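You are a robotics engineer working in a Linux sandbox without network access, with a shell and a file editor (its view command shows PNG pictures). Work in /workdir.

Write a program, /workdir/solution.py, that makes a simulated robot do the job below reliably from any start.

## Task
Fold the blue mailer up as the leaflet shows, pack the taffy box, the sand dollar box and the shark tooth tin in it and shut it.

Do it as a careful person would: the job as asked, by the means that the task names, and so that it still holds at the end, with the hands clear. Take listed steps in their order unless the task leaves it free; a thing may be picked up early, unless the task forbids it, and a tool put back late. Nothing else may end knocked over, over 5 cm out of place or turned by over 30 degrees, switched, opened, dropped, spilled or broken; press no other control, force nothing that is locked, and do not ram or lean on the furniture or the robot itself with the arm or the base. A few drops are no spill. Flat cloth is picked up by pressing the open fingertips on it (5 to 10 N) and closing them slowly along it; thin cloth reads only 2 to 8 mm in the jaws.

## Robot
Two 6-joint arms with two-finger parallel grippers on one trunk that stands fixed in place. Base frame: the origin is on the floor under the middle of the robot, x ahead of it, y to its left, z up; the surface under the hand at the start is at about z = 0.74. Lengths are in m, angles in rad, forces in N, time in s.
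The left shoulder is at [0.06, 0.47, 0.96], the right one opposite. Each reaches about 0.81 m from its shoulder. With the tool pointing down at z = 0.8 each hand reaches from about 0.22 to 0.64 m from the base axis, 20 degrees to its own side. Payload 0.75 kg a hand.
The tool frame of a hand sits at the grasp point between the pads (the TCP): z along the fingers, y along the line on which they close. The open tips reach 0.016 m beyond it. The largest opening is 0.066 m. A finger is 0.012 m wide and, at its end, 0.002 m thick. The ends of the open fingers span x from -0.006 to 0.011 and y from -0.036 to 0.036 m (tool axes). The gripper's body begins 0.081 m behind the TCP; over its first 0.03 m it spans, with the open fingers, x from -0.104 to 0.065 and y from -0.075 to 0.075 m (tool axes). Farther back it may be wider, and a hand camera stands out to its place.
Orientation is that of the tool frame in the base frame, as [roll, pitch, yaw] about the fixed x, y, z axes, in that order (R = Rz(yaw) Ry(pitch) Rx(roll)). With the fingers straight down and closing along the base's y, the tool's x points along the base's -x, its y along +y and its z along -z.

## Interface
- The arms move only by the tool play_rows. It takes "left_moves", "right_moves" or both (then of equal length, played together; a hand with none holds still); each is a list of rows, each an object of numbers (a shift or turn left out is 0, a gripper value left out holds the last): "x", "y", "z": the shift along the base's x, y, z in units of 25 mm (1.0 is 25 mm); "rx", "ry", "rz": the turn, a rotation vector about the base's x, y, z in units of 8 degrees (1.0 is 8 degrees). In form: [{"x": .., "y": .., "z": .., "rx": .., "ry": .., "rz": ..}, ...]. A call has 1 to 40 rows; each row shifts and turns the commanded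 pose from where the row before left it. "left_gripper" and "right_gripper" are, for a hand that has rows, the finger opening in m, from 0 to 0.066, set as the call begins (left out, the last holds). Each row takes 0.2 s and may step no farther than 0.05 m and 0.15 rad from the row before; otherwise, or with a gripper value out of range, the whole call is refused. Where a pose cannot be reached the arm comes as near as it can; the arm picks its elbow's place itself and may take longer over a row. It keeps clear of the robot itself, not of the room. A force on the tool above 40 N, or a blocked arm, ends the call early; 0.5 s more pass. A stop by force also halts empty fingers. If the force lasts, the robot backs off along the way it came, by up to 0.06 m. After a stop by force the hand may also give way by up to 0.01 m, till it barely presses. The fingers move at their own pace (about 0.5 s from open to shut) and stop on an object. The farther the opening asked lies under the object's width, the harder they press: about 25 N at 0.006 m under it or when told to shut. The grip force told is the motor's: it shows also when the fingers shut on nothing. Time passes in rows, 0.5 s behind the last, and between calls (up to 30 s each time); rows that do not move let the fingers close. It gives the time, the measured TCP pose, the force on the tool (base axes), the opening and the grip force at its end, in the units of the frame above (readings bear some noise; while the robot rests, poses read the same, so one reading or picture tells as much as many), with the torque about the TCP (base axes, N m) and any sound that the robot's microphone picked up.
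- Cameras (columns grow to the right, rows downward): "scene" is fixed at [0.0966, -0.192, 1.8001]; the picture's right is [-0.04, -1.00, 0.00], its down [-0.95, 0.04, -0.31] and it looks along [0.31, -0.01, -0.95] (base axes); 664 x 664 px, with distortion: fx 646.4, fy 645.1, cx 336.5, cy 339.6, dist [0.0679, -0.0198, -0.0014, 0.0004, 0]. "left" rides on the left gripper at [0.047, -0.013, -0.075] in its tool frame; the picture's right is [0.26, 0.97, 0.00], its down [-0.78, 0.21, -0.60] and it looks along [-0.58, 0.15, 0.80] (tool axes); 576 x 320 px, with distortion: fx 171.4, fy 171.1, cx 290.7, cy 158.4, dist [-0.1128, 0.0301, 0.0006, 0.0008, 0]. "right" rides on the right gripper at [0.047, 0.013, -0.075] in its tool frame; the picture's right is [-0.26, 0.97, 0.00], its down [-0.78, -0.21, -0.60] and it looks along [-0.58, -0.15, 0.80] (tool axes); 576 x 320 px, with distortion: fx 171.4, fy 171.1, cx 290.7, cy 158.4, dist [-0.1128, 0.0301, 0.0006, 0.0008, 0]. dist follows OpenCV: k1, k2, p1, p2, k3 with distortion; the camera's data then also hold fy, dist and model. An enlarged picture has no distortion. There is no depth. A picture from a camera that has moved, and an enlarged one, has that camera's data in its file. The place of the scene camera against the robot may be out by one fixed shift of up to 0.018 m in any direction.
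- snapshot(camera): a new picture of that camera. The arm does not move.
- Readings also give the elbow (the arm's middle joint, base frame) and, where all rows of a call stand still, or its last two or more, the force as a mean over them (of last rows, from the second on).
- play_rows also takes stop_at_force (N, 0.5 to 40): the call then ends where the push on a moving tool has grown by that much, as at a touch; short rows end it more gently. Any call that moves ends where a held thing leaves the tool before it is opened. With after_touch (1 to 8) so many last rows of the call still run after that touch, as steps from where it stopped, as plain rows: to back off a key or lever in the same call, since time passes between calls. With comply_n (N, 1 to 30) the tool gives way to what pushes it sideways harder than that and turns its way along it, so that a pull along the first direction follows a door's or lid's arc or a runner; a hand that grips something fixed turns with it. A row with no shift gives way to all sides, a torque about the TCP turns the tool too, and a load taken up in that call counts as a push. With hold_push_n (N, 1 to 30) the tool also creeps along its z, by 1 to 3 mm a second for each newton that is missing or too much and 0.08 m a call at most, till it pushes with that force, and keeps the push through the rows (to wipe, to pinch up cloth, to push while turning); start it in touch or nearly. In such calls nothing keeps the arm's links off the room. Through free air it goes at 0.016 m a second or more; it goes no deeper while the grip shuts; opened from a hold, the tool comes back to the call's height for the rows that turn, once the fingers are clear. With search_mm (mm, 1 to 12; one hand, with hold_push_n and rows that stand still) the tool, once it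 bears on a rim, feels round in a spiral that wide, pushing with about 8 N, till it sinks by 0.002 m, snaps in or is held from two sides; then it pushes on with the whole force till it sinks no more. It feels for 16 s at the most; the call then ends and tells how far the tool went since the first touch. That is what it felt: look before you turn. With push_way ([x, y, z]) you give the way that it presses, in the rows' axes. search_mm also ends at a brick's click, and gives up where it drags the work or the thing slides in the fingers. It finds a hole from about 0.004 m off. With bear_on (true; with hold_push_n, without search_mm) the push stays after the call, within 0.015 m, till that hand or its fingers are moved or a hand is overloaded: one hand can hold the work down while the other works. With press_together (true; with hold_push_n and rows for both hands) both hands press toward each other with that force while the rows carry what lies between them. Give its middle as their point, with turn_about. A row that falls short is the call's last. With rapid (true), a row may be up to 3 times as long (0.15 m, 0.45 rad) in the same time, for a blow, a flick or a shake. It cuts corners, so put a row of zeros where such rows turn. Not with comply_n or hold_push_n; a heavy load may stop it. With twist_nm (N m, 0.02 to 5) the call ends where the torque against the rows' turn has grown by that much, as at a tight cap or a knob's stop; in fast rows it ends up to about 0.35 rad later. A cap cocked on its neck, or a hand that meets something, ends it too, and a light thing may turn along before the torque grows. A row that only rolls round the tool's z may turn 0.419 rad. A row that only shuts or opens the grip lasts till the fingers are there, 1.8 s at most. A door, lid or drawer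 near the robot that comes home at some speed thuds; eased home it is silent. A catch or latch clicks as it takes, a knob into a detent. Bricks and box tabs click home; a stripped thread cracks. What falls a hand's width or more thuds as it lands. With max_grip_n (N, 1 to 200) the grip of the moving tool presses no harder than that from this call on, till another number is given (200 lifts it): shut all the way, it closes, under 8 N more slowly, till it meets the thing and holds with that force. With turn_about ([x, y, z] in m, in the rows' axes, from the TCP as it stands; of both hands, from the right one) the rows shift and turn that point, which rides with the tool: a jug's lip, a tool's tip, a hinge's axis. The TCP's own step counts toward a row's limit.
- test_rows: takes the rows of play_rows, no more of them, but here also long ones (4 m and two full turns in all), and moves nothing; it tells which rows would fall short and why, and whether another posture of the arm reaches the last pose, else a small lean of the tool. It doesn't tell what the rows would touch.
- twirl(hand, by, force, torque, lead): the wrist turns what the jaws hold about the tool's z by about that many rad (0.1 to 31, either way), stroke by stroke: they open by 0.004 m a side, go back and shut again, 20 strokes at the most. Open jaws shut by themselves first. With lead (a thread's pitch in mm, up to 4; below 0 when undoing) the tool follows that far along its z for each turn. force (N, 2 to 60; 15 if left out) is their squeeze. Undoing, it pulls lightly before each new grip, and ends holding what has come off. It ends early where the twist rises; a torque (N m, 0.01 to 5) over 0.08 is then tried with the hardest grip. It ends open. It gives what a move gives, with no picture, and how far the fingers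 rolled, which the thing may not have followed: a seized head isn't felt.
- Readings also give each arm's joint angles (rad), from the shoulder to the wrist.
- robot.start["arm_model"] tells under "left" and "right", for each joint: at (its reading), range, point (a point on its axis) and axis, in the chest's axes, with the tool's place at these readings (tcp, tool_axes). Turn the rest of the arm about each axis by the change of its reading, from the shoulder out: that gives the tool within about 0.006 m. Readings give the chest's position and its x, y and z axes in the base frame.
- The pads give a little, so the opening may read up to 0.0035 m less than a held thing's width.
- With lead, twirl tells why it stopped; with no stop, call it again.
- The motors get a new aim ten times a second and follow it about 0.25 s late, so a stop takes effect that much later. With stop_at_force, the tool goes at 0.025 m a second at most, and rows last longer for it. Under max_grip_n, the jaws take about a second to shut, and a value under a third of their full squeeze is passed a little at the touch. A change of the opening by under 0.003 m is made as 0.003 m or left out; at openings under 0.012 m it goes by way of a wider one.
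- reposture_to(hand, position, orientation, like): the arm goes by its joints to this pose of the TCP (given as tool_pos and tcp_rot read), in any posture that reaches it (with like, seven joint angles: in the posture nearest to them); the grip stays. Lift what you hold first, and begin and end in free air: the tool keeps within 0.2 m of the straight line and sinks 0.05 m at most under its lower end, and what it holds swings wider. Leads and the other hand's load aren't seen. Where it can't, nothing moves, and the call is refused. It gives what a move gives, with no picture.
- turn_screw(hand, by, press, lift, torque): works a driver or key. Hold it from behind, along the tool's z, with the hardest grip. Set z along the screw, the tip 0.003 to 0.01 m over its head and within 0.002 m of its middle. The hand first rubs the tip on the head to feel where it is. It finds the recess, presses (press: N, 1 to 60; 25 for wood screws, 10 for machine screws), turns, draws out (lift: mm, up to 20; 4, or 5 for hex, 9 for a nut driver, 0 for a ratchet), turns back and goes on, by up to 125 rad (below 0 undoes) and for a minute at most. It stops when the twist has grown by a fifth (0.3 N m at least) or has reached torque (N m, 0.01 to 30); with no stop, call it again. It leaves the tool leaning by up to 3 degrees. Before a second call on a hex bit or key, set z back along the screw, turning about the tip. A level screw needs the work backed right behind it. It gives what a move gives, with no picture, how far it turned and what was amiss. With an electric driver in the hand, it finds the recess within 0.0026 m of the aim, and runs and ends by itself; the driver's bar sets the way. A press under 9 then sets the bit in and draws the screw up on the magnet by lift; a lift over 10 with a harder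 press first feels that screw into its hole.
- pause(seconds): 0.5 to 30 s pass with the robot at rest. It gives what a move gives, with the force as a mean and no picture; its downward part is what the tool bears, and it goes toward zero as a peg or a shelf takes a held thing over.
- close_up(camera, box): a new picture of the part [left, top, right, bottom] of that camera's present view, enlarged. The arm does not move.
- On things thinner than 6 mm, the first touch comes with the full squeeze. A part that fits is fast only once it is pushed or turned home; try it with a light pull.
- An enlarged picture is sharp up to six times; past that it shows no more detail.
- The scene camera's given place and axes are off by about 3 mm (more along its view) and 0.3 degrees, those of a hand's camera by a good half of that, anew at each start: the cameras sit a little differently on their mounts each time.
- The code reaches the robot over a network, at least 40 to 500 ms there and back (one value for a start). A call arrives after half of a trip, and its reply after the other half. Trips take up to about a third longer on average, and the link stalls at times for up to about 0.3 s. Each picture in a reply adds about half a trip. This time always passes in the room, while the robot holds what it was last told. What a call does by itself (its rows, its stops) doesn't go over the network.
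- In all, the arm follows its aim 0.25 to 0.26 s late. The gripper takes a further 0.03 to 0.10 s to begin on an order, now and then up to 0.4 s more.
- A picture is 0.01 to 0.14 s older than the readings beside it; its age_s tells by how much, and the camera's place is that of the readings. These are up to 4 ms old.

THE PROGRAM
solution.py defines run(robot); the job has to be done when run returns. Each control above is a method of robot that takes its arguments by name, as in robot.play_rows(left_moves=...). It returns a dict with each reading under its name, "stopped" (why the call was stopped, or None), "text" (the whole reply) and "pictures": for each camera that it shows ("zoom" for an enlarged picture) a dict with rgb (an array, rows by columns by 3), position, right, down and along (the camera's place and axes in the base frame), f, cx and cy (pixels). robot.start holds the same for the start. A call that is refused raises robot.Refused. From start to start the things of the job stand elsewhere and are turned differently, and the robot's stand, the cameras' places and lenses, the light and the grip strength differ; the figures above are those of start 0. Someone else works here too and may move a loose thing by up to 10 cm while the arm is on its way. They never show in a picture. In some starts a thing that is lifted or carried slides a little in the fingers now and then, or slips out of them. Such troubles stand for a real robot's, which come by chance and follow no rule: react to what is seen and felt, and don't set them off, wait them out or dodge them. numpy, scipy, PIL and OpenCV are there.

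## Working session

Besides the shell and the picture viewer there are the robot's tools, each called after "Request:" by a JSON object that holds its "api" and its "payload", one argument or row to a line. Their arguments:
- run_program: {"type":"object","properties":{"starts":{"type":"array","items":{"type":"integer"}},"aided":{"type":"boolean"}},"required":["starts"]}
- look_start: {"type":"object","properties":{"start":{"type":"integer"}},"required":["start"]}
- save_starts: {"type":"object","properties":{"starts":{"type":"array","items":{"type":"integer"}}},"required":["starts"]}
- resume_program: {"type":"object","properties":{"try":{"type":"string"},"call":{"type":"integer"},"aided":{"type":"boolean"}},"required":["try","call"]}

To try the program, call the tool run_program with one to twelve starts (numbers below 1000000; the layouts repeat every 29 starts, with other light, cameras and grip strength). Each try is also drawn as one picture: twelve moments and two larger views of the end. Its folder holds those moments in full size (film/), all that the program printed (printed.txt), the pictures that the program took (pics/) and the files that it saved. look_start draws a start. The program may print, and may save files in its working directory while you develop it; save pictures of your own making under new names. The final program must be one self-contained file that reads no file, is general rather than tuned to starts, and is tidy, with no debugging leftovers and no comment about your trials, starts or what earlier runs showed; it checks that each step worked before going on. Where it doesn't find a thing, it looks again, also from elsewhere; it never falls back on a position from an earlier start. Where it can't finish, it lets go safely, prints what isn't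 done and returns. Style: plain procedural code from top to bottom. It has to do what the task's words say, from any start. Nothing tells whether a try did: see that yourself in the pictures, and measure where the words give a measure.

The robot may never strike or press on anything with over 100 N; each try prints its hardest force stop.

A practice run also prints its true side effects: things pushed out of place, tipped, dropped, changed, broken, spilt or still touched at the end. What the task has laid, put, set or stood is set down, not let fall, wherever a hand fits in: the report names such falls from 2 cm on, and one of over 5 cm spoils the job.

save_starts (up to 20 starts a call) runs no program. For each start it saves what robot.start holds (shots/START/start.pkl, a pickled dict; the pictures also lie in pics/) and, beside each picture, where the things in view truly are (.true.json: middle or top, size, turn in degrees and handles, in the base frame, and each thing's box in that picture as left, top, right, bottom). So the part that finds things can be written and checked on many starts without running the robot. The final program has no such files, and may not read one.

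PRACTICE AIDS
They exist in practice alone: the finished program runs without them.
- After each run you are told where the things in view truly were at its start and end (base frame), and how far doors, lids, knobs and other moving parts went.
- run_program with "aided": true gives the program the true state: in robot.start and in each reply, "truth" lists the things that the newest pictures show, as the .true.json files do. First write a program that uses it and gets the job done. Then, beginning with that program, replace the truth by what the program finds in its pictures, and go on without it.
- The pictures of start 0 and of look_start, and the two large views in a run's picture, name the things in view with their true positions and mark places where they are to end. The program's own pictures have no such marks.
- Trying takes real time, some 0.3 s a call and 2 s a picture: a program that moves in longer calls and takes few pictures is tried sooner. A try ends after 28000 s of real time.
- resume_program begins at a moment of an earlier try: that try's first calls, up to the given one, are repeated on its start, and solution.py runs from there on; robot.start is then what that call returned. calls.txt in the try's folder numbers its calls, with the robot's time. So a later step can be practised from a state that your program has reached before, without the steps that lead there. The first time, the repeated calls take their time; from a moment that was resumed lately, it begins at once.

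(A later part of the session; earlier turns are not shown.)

View /workdir/m0.png

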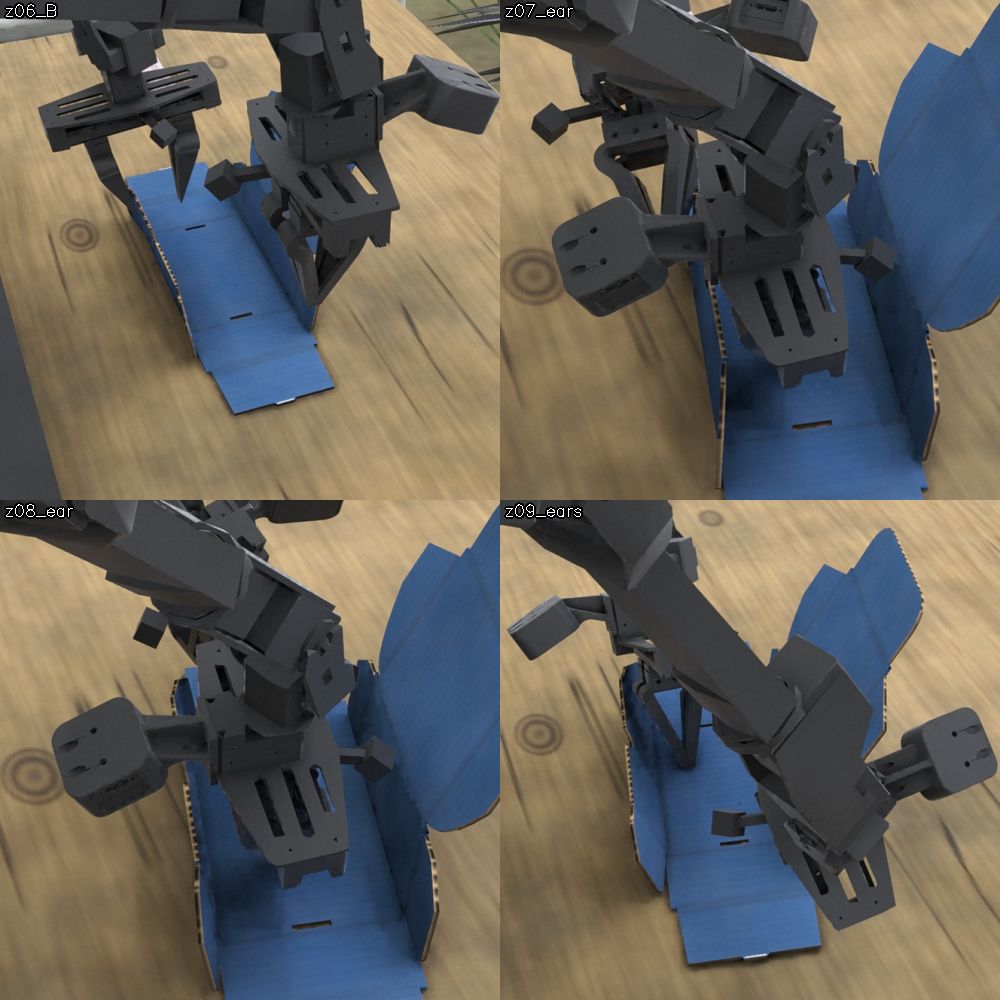

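```bash
cd /workdir && ls && cat core.py
```

```text
L
V
__pycache__
a1.py
a2.py
a3.py
act.py
core.py
dev.py
e1.py
e10.py
e11.py
e2.py
e3.py
e4.py
e5.py
e6.py
e7.py
e8.py
e9.py
fit0.py
geo.py
items.py
kin.py
lay.py
lib0.py
m0.png
m1.png
mk
mont.py
pics
rect.png
rect.py
runs
see.py
shots
solution.py
start0
t1.py
t2.py
t3.py
import cv2
import numpy as np
from scipy.ndimage import map_coordinates
from scipy.optimize import least_squares
from scipy.spatial.transform import Rotation

S = {}
SIDE = {"left": 1, "right": -1}
OTHER = {"left": "right", "right": "left"}
DOWN = np.diag([-1.0, 1.0, -1.0])
UPPER, BEND = np.hypot(0.0596, 0.3), np.arctan2(0.0596, 0.3)
LINKS = np.array([[0, 0, 0], [0.0596, 0, 0.3], [0, 0, 0.2], [0, 0, 0.1], [0, 0, 0.105], [0, 0, 0.095]])
Q_LOW = np.array([-3.05, -1.81, 0.035, -3.05, -1.83, -3.05])
Q_HIGH = np.array([3.05, 1.22, 3.10, 3.05, 2.19, 3.05])


STIFFNESS = np.array([90.0, 265, 227, 40, 80, 30])
NO_PUSH = np.zeros(3)


def rot(v):
    return cv2.Rodrigues(np.array(v, float))[0]


def rotvec(R):
    return Rotation.from_matrix(R).as_rotvec()


def about(axis, degrees):
    return rot(np.eye(3)["xyz".index(axis)] * np.radians(degrees))


def unit(v):
    return np.array(v, float) / np.linalg.norm(v)


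def aim(z, x):
    """Tool axes with the fingers along z and the camera's side toward x."""
    z = unit(z)
    x = unit(np.array(x, float) - z * np.dot(x, z))
    return np.array([x, np.cross(z, x), z]).T


def shoulder(hand):
    return np.array([0.06, 0.47 * SIDE[hand], 0.96])


def links(hand, q):
    """Places of the joints and of the TCP, and the tool's axes."""
    points, R = [shoulder(hand)], np.eye(3)
    for axis, angle, link in zip((2, 1, 1, 2, 1, 2), q, LINKS):
        R = R @ rot(np.eye(3)[axis] * angle)
        points.append(points[-1] + R @ link)
    return np.array(points), R


def forward(hand, q):
    points, R = links(hand, q)
    return points[-1], R


def inverse(hand, p, R, near=None):
    wrist = p - 0.2 * R[:, 2] - shoulder(hand)
    d = min(np.linalg.norm(wrist), UPPER + 0.2999)
    q1 = np.arctan2(wrist[1], wrist[0])
    lean = np.arctan2(np.hypot(wrist[0], wrist[1]), wrist[2])
    q2 = lean - np.arccos((UPPER ** 2 + d * d - 0.09) / (2 * UPPER * d)) - BEND
    q3 = lean + np.arccos((0.09 + d * d - UPPER ** 2) / (0.6 * d)) - q2
    M = (rot([0, 0, q1]) @ rot([0, q2 + q3, 0])).T @ R
    q = np.array([q1, q2, q3, np.arctan2(M[1, 2], M[0, 2]), np.arccos(np.clip(M[2, 2], -1, 1)),
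                  np.arctan2(M[2, 1], -M[2, 0])])
    if near is None:
        return q
    both = [q, q + [0, 0, 0, np.pi, -2 * q[4], np.pi]]
    for c in both:
        c[[3, 5]] = near[[3, 5]] + (c[[3, 5]] - near[[3, 5]] + np.pi) % (2 * np.pi) - np.pi
    return min(both, key=lambda c: np.abs(c - near).sum())


def true_pose(hand, q, error=None):
    """Where the tool truly is at these joint readings; error: joint offsets, base shift and turn."""
    e = S["error"][hand] if error is None else error
    p, R = forward(hand, q + e[:6])
    Q = rot(e[9:12])
    return shoulder(hand) + e[6:9] + Q @ (p - shoulder(hand)), Q @ R


def joints_for(hand, p, R, near=None):
    e = S["error"][hand]
    Q = rot(e[9:12]).T
    return inverse(hand, shoulder(hand) + Q @ (p - shoulder(hand) - e[6:9]), Q @ R, near) - e[:6]


def read_pose(hand):
    reply = S["reply"]
    return np.array(reply[hand + "_tool_pos"]), Rotation.from_euler("xyz", reply[hand + "_tcp_rot"]).as_matrix()


def read_joints(hand):
    q = np.array(S["reply"][hand + "_joint angles"])[[0, 1, 3, 4, 5, 6]]
    q[[0, 3, 5]] *= -SIDE[hand]
    return inverse(hand, *read_pose(hand), near=q)


def where(hand):
    return true_pose(hand, read_joints(hand))


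def lag(hand, q, way):
    """How far the joints rest from their command: sag, and friction against the way they last moved."""
    points = links(hand, q)[0]
    reach = np.linalg.norm(points[4, :2] - points[0, :2])
    load = 0.45 + 1.45 * reach
    sag = np.array([0, 0.94 * load, 0.38, 0, 0, 0])
    friction = np.array([0.10, 0.70 * load, 0.42, 0.18, 0.22, 0.16])
    return np.radians(sag - friction * way)


def give(hand, q, push):
    """How far the soft joints have to be commanded beyond q for the fingertips to push with that force."""
    points, R = links(hand, q)
    across = [-np.sin(q[0]), np.cos(q[0]), 0]
    forearm = unit(points[4] - points[3])
    axes = np.array([[0, 0, 1], across, across, forearm, R @ [np.sin(q[5]), np.cos(q[5]), 0], R[:, 2]])
    return np.cross(axes, points[-1] + 0.016 * R[:, 2] - points[:-1]) @ push / STIFFNESS


def between(a, b, t):
    """A way point is a place, axes and, if given, the force that the fingertips exert there."""
    a, b = (*a, NO_PUSH), (*b, NO_PUSH)
    return a[0] + t * (b[0] - a[0]), rot(t * rotvec(b[1] @ a[1].T)) @ a[1], a[2] + t * (b[2] - a[2])


def rows_for(paths, step, turn):
    """Rows that take the hands' true poses through their way points, and the state after each row."""
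    rows = {hand: [] for hand in paths}
    states = {hand: [] for hand in paths}
    now = {hand: S["arm"][hand] for hand in paths}
    for i in range(max(len(path) for path in paths.values())):
        ends = {hand: (now[hand]["goal"], path[min(i, len(path) - 1)]) for hand, path in paths.items()}
        n = max(max(np.linalg.norm(b[0] - a[0]) / step, np.linalg.norm(rotvec(b[1] @ a[1].T)) / turn)
                for a, b in ends.values())
        n = max(1, int(np.ceil(n - 1e-6)))
        for k in range(1, n + 1):
            for hand, (a, b) in ends.items():
                old, goal = now[hand], between(a, b, k / n)
                q = joints_for(hand, *goal[:2], near=old["q"])
                q = q + give(hand, q, goal[2])
                ahead = q - old["trail"]
                way = np.clip(old["way"] + 0.75 * ahead / np.radians(0.12), -1, 1)
                command = forward(hand, q - lag(hand, q, way))
                shift, spin = command[0] - old["command"][0], rotvec(command[1] @ old["command"][1].T)
                over = max(1, np.linalg.norm(shift) / 0.0495, np.linalg.norm(spin) / 0.148)
                shift, spin = shift / over, spin / over
                command = (old["command"][0] + shift, rot(spin) @ old["command"][1])
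                now[hand] = {"goal": goal, "q": q, "trail": q - 0.25 * ahead, "way": way, "command": command}
                states[hand].append(now[hand])
                values = np.r_[shift / 0.025, np.degrees(spin) / 8]
                rows[hand].append(dict(zip(("x", "y", "z", "rx", "ry", "rz"), map(float, values))))
    return rows, states


def move(paths, step=0.03, turn=0.11, grip=None, **options):
    """Play way points (true poses in the base frame); returns why the call was stopped, or None."""
    rows, states = rows_for(paths, step, turn)
    count = len(next(iter(rows.values())))
    for first in range(0, count, 40):
        args = {hand + "_moves": rows[hand][first:first + 40] for hand in paths}
        args.update({hand + "_gripper": float(width) for hand, width in (grip or {}).items()})
        S["reply"] = S["robot"].play_rows(**args, **options)
        trouble = S["reply"]["stopped"] or next((key for key in S["reply"] if "out of reach" in key), None)
        if trouble:
            for hand in paths:
                rest_here(hand, read_pose(hand))
            S["adrift"] = set(SIDE)
            return trouble
        for hand in paths:
            state = states[hand][first:first + 40][-1]
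            S["arm"][hand] = dict(state, trail=state["q"])
    return None


def rest_here(hand, command):
    q = read_joints(hand)
    S["arm"][hand] = {"goal": where(hand), "q": q, "trail": q, "way": np.zeros(6), "command": command}


def trim(*hands):
    """In free air: let the next move start from where the joints have come to rest."""
    for hand in hands:
        S["arm"][hand] = dict(S["arm"][hand], trail=read_joints(hand))


def swing(hand, p, R):
    """Go by the joints, which also makes the commanded pose known."""
    q = joints_for(hand, p, R)
    p, R = forward(hand, q)
    like = q * [-SIDE[hand], 1, 1, -SIDE[hand], 1, -SIDE[hand]]
    S["reply"] = S["robot"].reposture_to(hand=hand, position=p.tolist(), like=np.insert(like, 2, 0).tolist(),
                                         orientation=Rotation.from_matrix(R).as_euler("xyz").tolist())
    rest_here(hand, read_pose(hand) if S["reply"]["stopped"] else (p, R))
    S["adrift"].discard(hand)


def project(camera, points):
    d = np.asarray(points, float) - camera["position"]
    z = np.maximum(d @ camera["along"], 1e-3)
    x, y = d @ camera["right"] / z, d @ camera["down"] / z
    if "dist" in camera:
        k1, k2, p1, p2, _ = camera["dist"]
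        r2 = x * x + y * y
        k = 1 + k1 * r2 + k2 * r2 * r2
        x, y = x * k + 2 * p1 * x * y + p2 * (r2 + 2 * x * x), y * k + p1 * (r2 + 2 * y * y) + 2 * p2 * x * y
    return np.stack([camera["f"] * x + camera["cx"], camera.get("fy", camera["f"]) * y + camera["cy"]], -1)


def mount(hand):
    """Nominal place and axes of a hand's camera in its tool frame."""
    s = SIDE[hand]
    axes = np.array([[0.2560 * s, 0.9667, 0], [-0.7762, 0.2055 * s, -0.5960], [-0.5761, 0.1528 * s, 0.8030]]).T
    return np.array([0.047, -0.0128 * s, -0.0758]), Rotation.from_matrix(axes).as_matrix()


def hand_picture(hand):
    picture = dict(S["robot"].snapshot(camera=hand)["pictures"][hand])
    place, axes = mount(hand)
    R = Rotation.from_matrix(np.array([picture["right"], picture["down"], picture["along"]]).T @ axes.T).as_matrix()
    picture["q"] = inverse(hand, picture["position"] - R @ place, R, near=S["arm"][hand]["q"])
    picture["hand"] = hand
    return picture


def hand_camera(picture, error=None):
    """The picture's camera data, corrected by the arm's calibration."""
    hand = picture["hand"]
    e = S["error"][hand] if error is None else error
    p, R = true_pose(hand, picture["q"], e)
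    place, axes = mount(hand)
    axes = R @ rot(e[15:18]) @ axes
    return dict(picture, position=p + R @ (place + e[12:15]), right=axes[:, 0], down=axes[:, 1], along=axes[:, 2])


def begin(robot):
    S.update(robot=robot, reply=robot.start, error={hand: np.zeros(18) for hand in SIDE}, arm={}, adrift=set(SIDE),
             scene=robot.start["pictures"]["scene"])
    for hand in SIDE:
        rest_here(hand, read_pose(hand))
```

```bash
cd /workdir && cat act.py && cat dev.py && cat e11.py
```

```text
TABLE = 0.74
UP = np.array([0, 0, 1.0])
OPEN = 0.066
SHUT_TIP = (3, 0, 15)


def at(point, R, tip=SHUT_TIP, push=(0, 0, 0)):
    """Way point with the tool's point tip at a point of the mailer's frame (both mm); R and push in its axes."""
    centre, M = S["box"]
    return centre + M @ (np.array(point, float) - R @ tip) / 1000, M @ R, M @ np.array(push, float)


def local(p):
    return S["box"][1].T @ (p - S["box"][0]) * 1000


def tip_at(hand, tip=SHUT_TIP):
    p, R = where(hand)
    return local(p + R @ tip / 1000)


def heading(azimuth, elevation):
    a, e = np.radians([azimuth, elevation])
    return np.array([np.cos(a) * np.cos(e), np.sin(a) * np.cos(e), -np.sin(e)])


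def chisel(azimuth, elevation, side):
    """Fingers one behind the other; the camera is on their left (side 1) or right (side -1)."""
    return aim(heading(azimuth, elevation), side * heading(azimuth + 90, 0))


def rear_tip(side, width):
    return 3, -side * (500 * width + 0.5), 15


def glide(goals, grip=None):
    """Go through free air, by the joints, without sinking under the straight line."""
    for hand in S["adrift"] & set(goals):
        swing(hand, *raised(where(hand), 0.03))
    paths = {}
    spans = {hand: (S["arm"][hand]["q"], joints_for(hand, *goal[:2])) for hand, goal in goals.items()}
    n = 2 + int(max(np.abs(b - a).max() for a, b in spans.values()) / 0.11)
    for hand, (a, b) in spans.items():
        poses = [true_pose(hand, a + (b - a) * t) for t in np.linspace(0, 1, n + 1)]
        line = np.linspace(poses[0][0][2], poses[-1][0][2], n + 1)
        paths[hand] = [(p + UP * max(0, z - p[2]), R) for (p, R), z in zip(poses, line)][1:]
    return move(paths, step=0.045, turn=0.14, grip=grip)


def raised(pose, height):
    return pose[0] + UP * height, pose[1]


def rise(hand, height=0.07, back=0.0):
    p, R = where(hand)
    if len(S["arm"][hand]["goal"]) > 2 and np.any(S["arm"][hand]["goal"][2]):
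        move({hand: [(p + UP * 0.002, R)]})
    trim(hand)
    move({hand: [(p + UP * height - R[:, 2] * back, R)]})


def hold(hand, point, R, force, height=0.07):
    """Press on the mailer with the shut fingers."""
    pose = at(point, R)
    glide({hand: raised(pose, height)}, grip={hand: 0})
    move({hand: [raised(pose, 0.008)]})
    trim(hand)
    move({hand: [pose] + [at(point, R, push=-UP * force * k) for k in (0.15, 0.4, 0.7, 1)]}, step=0.004)


def arc(hinge, out, radius, degrees):
    a = np.radians(degrees)
    return np.array([*hinge, 1.5]) + radius * (np.cos(a) * np.array([*out, 0]) + np.sin(a) * UP)


def wait(seconds):
    S["reply"] = S["robot"].pause(seconds=seconds)


def on_flap(hinge, out, degrees, radius, R, tip=SHUT_TIP, force=0, inward=0, gap=1.5):
    """Way point with the fingertip pushing on the outer face of a flap that stands at that angle."""
    a, o = np.radians(degrees), np.array([*out, 0.0])
    along, across = np.cos(a) * o + np.sin(a) * UP, np.cos(a) * UP - np.sin(a) * o
    return at(arc(hinge, out, radius, degrees) - gap * across, R, tip, force * across - inward * along)


def shortfall(hand):
    """How far the fingertips rest from their way point, and the further push that would bring them there."""
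    p, R = S["arm"][hand]["goal"][:2]
    now, Q = where(hand)
    miss = p + 0.015 * R[:, 2] - now - 0.015 * Q[:, 2]
    q = read_joints(hand)
    soft = [forward(hand, q + give(hand, q, f)) for f in (NO_PUSH, *np.eye(3))]
    soft = np.array([p + 0.015 * R[:, 2] for p, R in soft])
    return miss, np.linalg.solve((soft[1:] - soft[0]).T + 0.0004 * np.eye(3), miss)


def follow(hand, path, limit=24, extra=NO_PUSH, within=0.003):
    """Go from way point to way point against a load; returns the push that it took beyond the foreseen."""
    for p, R, push in path:
        for _ in range(3):
            total = push + extra
            total = total * min(1, limit / max(np.linalg.norm(total), 0.1))
            if move({hand: [(p, R, total)]}, step=0.015):
                return None
            miss, more = shortfall(hand)
            extra = total - push + 0.8 * more
            show('   fol %s'%(S['box'][1].T@total).round(0), hand)
            if np.linalg.norm(miss) < within:
                break
    return extra


def pry(hand, hinge, out, radius, side, force, degrees):
    """Lift a flat flap by the friction of a fingertip on its edge."""
    o = np.array([*out, 0.0])
    R, tip = chisel(np.degrees(np.arctan2(-o[1], -o[0])), 80, side), rear_tip(side, OPEN)
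    edge = np.array([*hinge, 0]) + radius * o
    glide({hand: at(edge + 6 * o + 50 * UP, R, tip)}, grip={hand: OPEN})
    move({hand: [at(edge + 6 * o + 7 * UP, R, tip)]})
    trim(hand)
    move({hand: [at(edge + 5 * o, R, tip, -k * UP) for k in (1, 4, 1.5)]
          + [at(edge, R, tip, -2 * UP - 7 * k * o) for k in (0.3, 0.7, 1)]}, step=0.004)
    show('edge', hand, tip)
    bow = 0.02 * (radius - 58)
    move({hand: [on_flap(hinge, out, degrees * t, radius - bow * t * t, R, tip, min(1, 0.3 + 2 * t) * 260 / radius,
                         min(force, 8 + 16 * t)) for t in (0, 0.12, 0.25, 0.4, 0.55, 0.7, 0.85, 1)]}, step=0.012)
    show('pried', hand, tip)
    wait(2)
    show('held', hand, tip)
    top = tip_at(hand, tip)
    move({hand: [at(top, R, tip), at(top + 15 * o, R, tip), at(edge + 14 * o + 25 * UP, R, tip)]})
    show('let go', hand, tip)


def slip_under(hand, hinge, out, radius, side, width, depth):
    """Slide the rear fingertip over the table under the raised edge of a flap."""
    o = np.array([*out, 0.0])
    R, tip = chisel(np.degrees(np.arctan2(-o[1], -o[0])), 45, side), rear_tip(side, width)
    edge = np.array([*hinge, 0.7]) + radius * o
    move({hand: [at(edge + 12 * o + 20 * UP, R, tip), at(edge + 9 * o + 7 * UP, R, tip)]}, grip={hand: width})
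    trim(hand)
    move({hand: [at(edge + 6 * o, R, tip, -k * UP) for k in (1, 3, 1.5)]
          + [at(edge - depth * o, R, tip, -2 * UP - 3 * o), at(edge - depth * o, R, tip, -5 * o)]}, step=0.004)
    show('under', hand, tip)
    return tip
import pickle, os
np.set_printoptions(precision=4,suppress=True,linewidth=200)
def log(*a):
    with open('log.txt','a') as f: print(*a,file=f)
class Counted:
    def __init__(s,r,n=0): s.r=r; s.n=n; s.start=r.start; s.Refused=r.Refused; s.last=None
    def __getattr__(s,k):
        f=getattr(s.r,k)
        def g(**kw):
            s.n+=1; r=f(**kw); s.last=r
            if r.get('stopped'): log('  STOP call',s.n,r['stopped'][:110])
            for q in r:
                if 'out of reach' in q: log('  SHORT call',s.n,q[:5],r[q])
            return r
        return g
def ckpt(name):
    d={k:v for k,v in S.items() if k!='robot'}; d['n']=S['robot'].n
    pickle.dump(d,open('ck_%s.pkl'%name,'wb')); log('CKPT',name,d['n'])
def restore(robot,path):
    d=pickle.load(open(path,'rb')); S.update(d); S['robot']=Counted(robot,d['n'])
    S.setdefault('adrift',set())
    for h in SIDE: S['arm'][h].setdefault('trail',S['arm'][h]['q'])
def tdict(r): return {x['name']:x for x in r['truth']}
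UV={'':(0,0),' right inner wall':(181.3,0),' left inner wall':(-181.3,0),' right wall top':(149.8,0),' left wall top':(-149.8,0),' right outer wall':(117.4,0),' left outer wall':(-117.4,0),' left front ear':(-107.3,-79.1),' right front ear':(107.3,-79.1),' left back ear':(-107.3,79.1),' right back ear':(107.3,79.1)}
def flat_truth(T):
    k=[n for n in UV if 'blue mailer'+n in T and T['blue mailer'+n]['centre'][2]<.7445 and abs(T['blue mailer'+n].get('now',0))<3]
    if len(k)<3: m=T['blue mailer']; return np.array([*m['centre'][:2],.74]),about('z',m['yaw'])
    A=np.array([UV[n] for n in k])/1000@[1,1j]; B=np.array([T['blue mailer'+n]['centre'][:2] for n in k])@[1,1j]
    a=np.angle(((B-B.mean())*np.conj(A-A.mean())).sum()); c=B.mean()-A.mean()*np.exp(1j*a)
    return np.array([c.real,c.imag,.74]),about('z',np.degrees(a))
SHORT={'front wall':'F','back wall':'B','lid':'Lid','tuck flap':'Tuck'}
for s_,n_ in (('l','left'),('r','right')):
    for a_,b_ in (('front ear','FE'),('back ear','BE'),('outer wall','O'),('wall top','T'),('inner wall','I'),('lid wing','W')): SHORT[n_+' '+a_]=s_+b_
def zoom(name=None,size=.42,at=(0,.03,.03),keepbox=False):
    c=S['scene']; P=S['box'][0]+S['box'][1]@at; q=project(c,P); h=min(331,max(size/2*c['f']/np.linalg.norm(P-c['position']),20))
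    q=np.clip(q,h,664-h)
    r=S['robot'].close_up(camera='scene',box=[int(q[0]-h),int(q[1]-h),int(q[0]+h),int(q[1]+h)])
    if name: S['k']=S.get('k',0)+1; cv2.imwrite('z%02d_%s.png'%(S['k'],name),r['pictures']['zoom']['rgb'][:,:,::-1])
    T=tdict(r); A={SHORT[n[12:]]:t['now'] for n,t in T.items() if 'now' in t and n[12:] in SHORT}; S['tang']=A; S['T']=T
    m=T.get('blue mailer'); s=''
    if m:
        d=S['box'][1].T@(np.array(m['centre'])-S['box'][0])*1000; y=(m['yaw']-np.degrees(rotvec(S['box'][1])[2])+180)%360-180
        s='box d(%.0f %.0f %.0f) yaw %.0f tilt %s'%(*d,y,m['tilt'])
    log(name,s,' '.join('%s=%.0f'%(k,v) for k,v in sorted(A.items()) if abs(v)>.5))
    return r
def local(p): return S['box'][1].T@(p-S['box'][0])*1000
def show(tag,h,tip=(0,0,.016)):
    p,R=where(h); g,Rg=S['arm'][h]['goal'][:2]; r=S['reply']
    log(' ',tag,h[0],'tip',local(p+R@tip).round(1),'goal',local(g+Rg@tip).round(1),'rot',np.degrees(rotvec(R@Rg.T)).round(1),'F',(S['box'][1].T@r[h+'_contact_force']).round(0),'w',r[h+'_grip_width'],angles())
def hpic(h,name):
    p=hand_picture(h); S['k']=S.get('k',0)+1; cv2.imwrite('z%02d_%s.png'%(S['k'],name),p['rgb'][:,:,::-1]); return p
def jerr(h):
    a=S['arm'][h]; qc=inverse(h,*a['command'],near=a['q'])
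    log('   jerr',h[0],np.degrees(read_joints(h)-qc).round(2),'way',a['way'].round(1),'q',np.degrees(a['q']).round(0))
def rebox():
    S['box']=flat_truth(S['T'])

def angles(r=None):
    T=tdict(r or S['reply']); A={SHORT[n[12:]]:t['now'] for n,t in T.items() if 'now' in t and n[12:] in SHORT}
    return ' '.join(('%s=%.0f' if abs(v)>10 else '%s=%.1f')%(k,v) for k,v in sorted(A.items()) if abs(v)>.9)
def show(tag,h,tip=(3,0,15)):
    tip=np.array(tip)/1000; p,R=where(h); g,Rg=S['arm'][h]['goal'][:2]; r=S['reply']
    log(' ',tag,h[0],'tip',local(p+R@tip).round(1),'goal',local(g+Rg@tip).round(0),'F',(S['box'][1].T@r[h+'_contact_force']).round(0),'w %.1f'%(r[h+'_grip_width']*1e3),boxoff(r),angles())
def boxoff(r):
    m=tdict(r).get('blue mailer')
    if not m: return ''
    d=local(np.array(m['centre'])); y=(m['yaw']-np.degrees(rotvec(S['box'][1])[2])+180)%360-180
    return 'box(%.0f %.0f %.0f y%.0f t%s)'%(*d,y,m['tilt'])
def truebox(flat=False):
    T=tdict(S['reply'])
    if flat and sum('blue mailer'+n in T for n in UV)>3: S['box']=flat_truth(T); return
    m=T['blue mailer']; S['box']=(np.array([*m['centre'][:2],.74]),about('z',m['yaw']))
def peek(name=None,size=.42,at=(0,.03,.03)):
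    r=zoom(name,size,at); S['reply']=dict(S['reply'],truth=r['truth'])
def state(tag,A=None):
    P={h:(*where(h),S['reply'][h+'_grip_width']) for h in SIDE}; log('   ',tag,judge(P,A))
def carry(hand, goal, side):
    """Take the mailer by its front wall and slide it to a pose."""
    R, point = chisel(90, 84, side), (-30 * side, -55, 33)
    glide({hand: raised(at(point, R), 0.06)}, grip={hand: 0.04})
    move({hand: [raised(at(point, R), 0.01)]})
    trim(hand)
    move({hand: [at(point, R)]})
    move({hand: [at(point, R)] * 4}, grip={hand: 0}, max_grip_n=12)
    show('gripped',hand)
    centre, M = S["box"]
    spin, path = rotvec(goal[1] @ M.T), []
    for t in np.linspace(0, 1, 9):
        S["box"] = centre + t * (goal[0] - centre), rot(t * spin) @ M
        path.append(raised(at(point, R), 0.001))
    move({hand: path + [at(point, R)]}, step=0.02, turn=0.09)
    show('carried',hand)
    move({hand: [at(point, R)] * 3}, grip={hand: 0.04}, max_grip_n=200)
    move({hand: [raised(at(point, R), 0.08)]})
def on_ear(s, end, wall, degrees, R, force):
    a = np.radians(degrees)
    along, across = np.array([s * np.cos(a), 0, np.sin(a)]), np.array([-s * np.sin(a), 0, np.cos(a)])
    Q = about("x", end * wall)
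    point = np.array([0, end * 51.5, 1.5]) + Q @ (np.array([s * 84.8, end * 28, 0]) + 34 * along - 2.5 * across)
    return at(point, R, push=force * Q @ across)
def run(robot):
    restore(robot,'/workdir/runs/033_start219/ck_B.pkl'); S['reply']=robot.start
    glide({'right':home('right')})
    carry('left',(np.array([.38,0,.74]),about('z',-90)),-1); peek('B',.5); truebox(True); ckpt('PB')
    for s,W,H in ((-1,'left','right'),(1,'right','left')):
        az=90+90*s
        if s>0: rise(W,.1)
        glide({W:at((170*s,0,90),chisel(az,45,s))},grip={W:0})
        hold(H,(-15*s,-10,3),chisel(az+180,68,s),17,.08); show('hold',H)
        for end,k in ((-1,'F'),(1,'B')):
            wall=S['tang'].get(k,85); E=lambda b:about('x',12)@chisel(az-s*end*np.interp(b,(60,150),(0,15)),40,s)
            first=on_ear(s,end,wall,-30,E(0),0)
            move({W:[at((155*s,0,45),E(0)),at((150*s,end*75,35),E(0)),first]})
            move({W:[on_ear(s,end,wall,b,E(b),np.interp(b,(-5,15),(0,3))) for b in (-5,15,35,55,75,95,115,135,152)]},step=.012); show('ear',W)
            wait(5); show('held',W)
            if s<0: state(''); peek('ear',.3,(s*.05,0,.04))
            move({W:[on_ear(s,end,wall,b,E(b),0) for b in (130,105,80,60)]},step=.02); show('back',W)
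        move({W:[at((160*s,20,70),E(0))]})
        if s<0: rise(H,.1)
    peek('ears',.4); truebox(True); ckpt('E')
```

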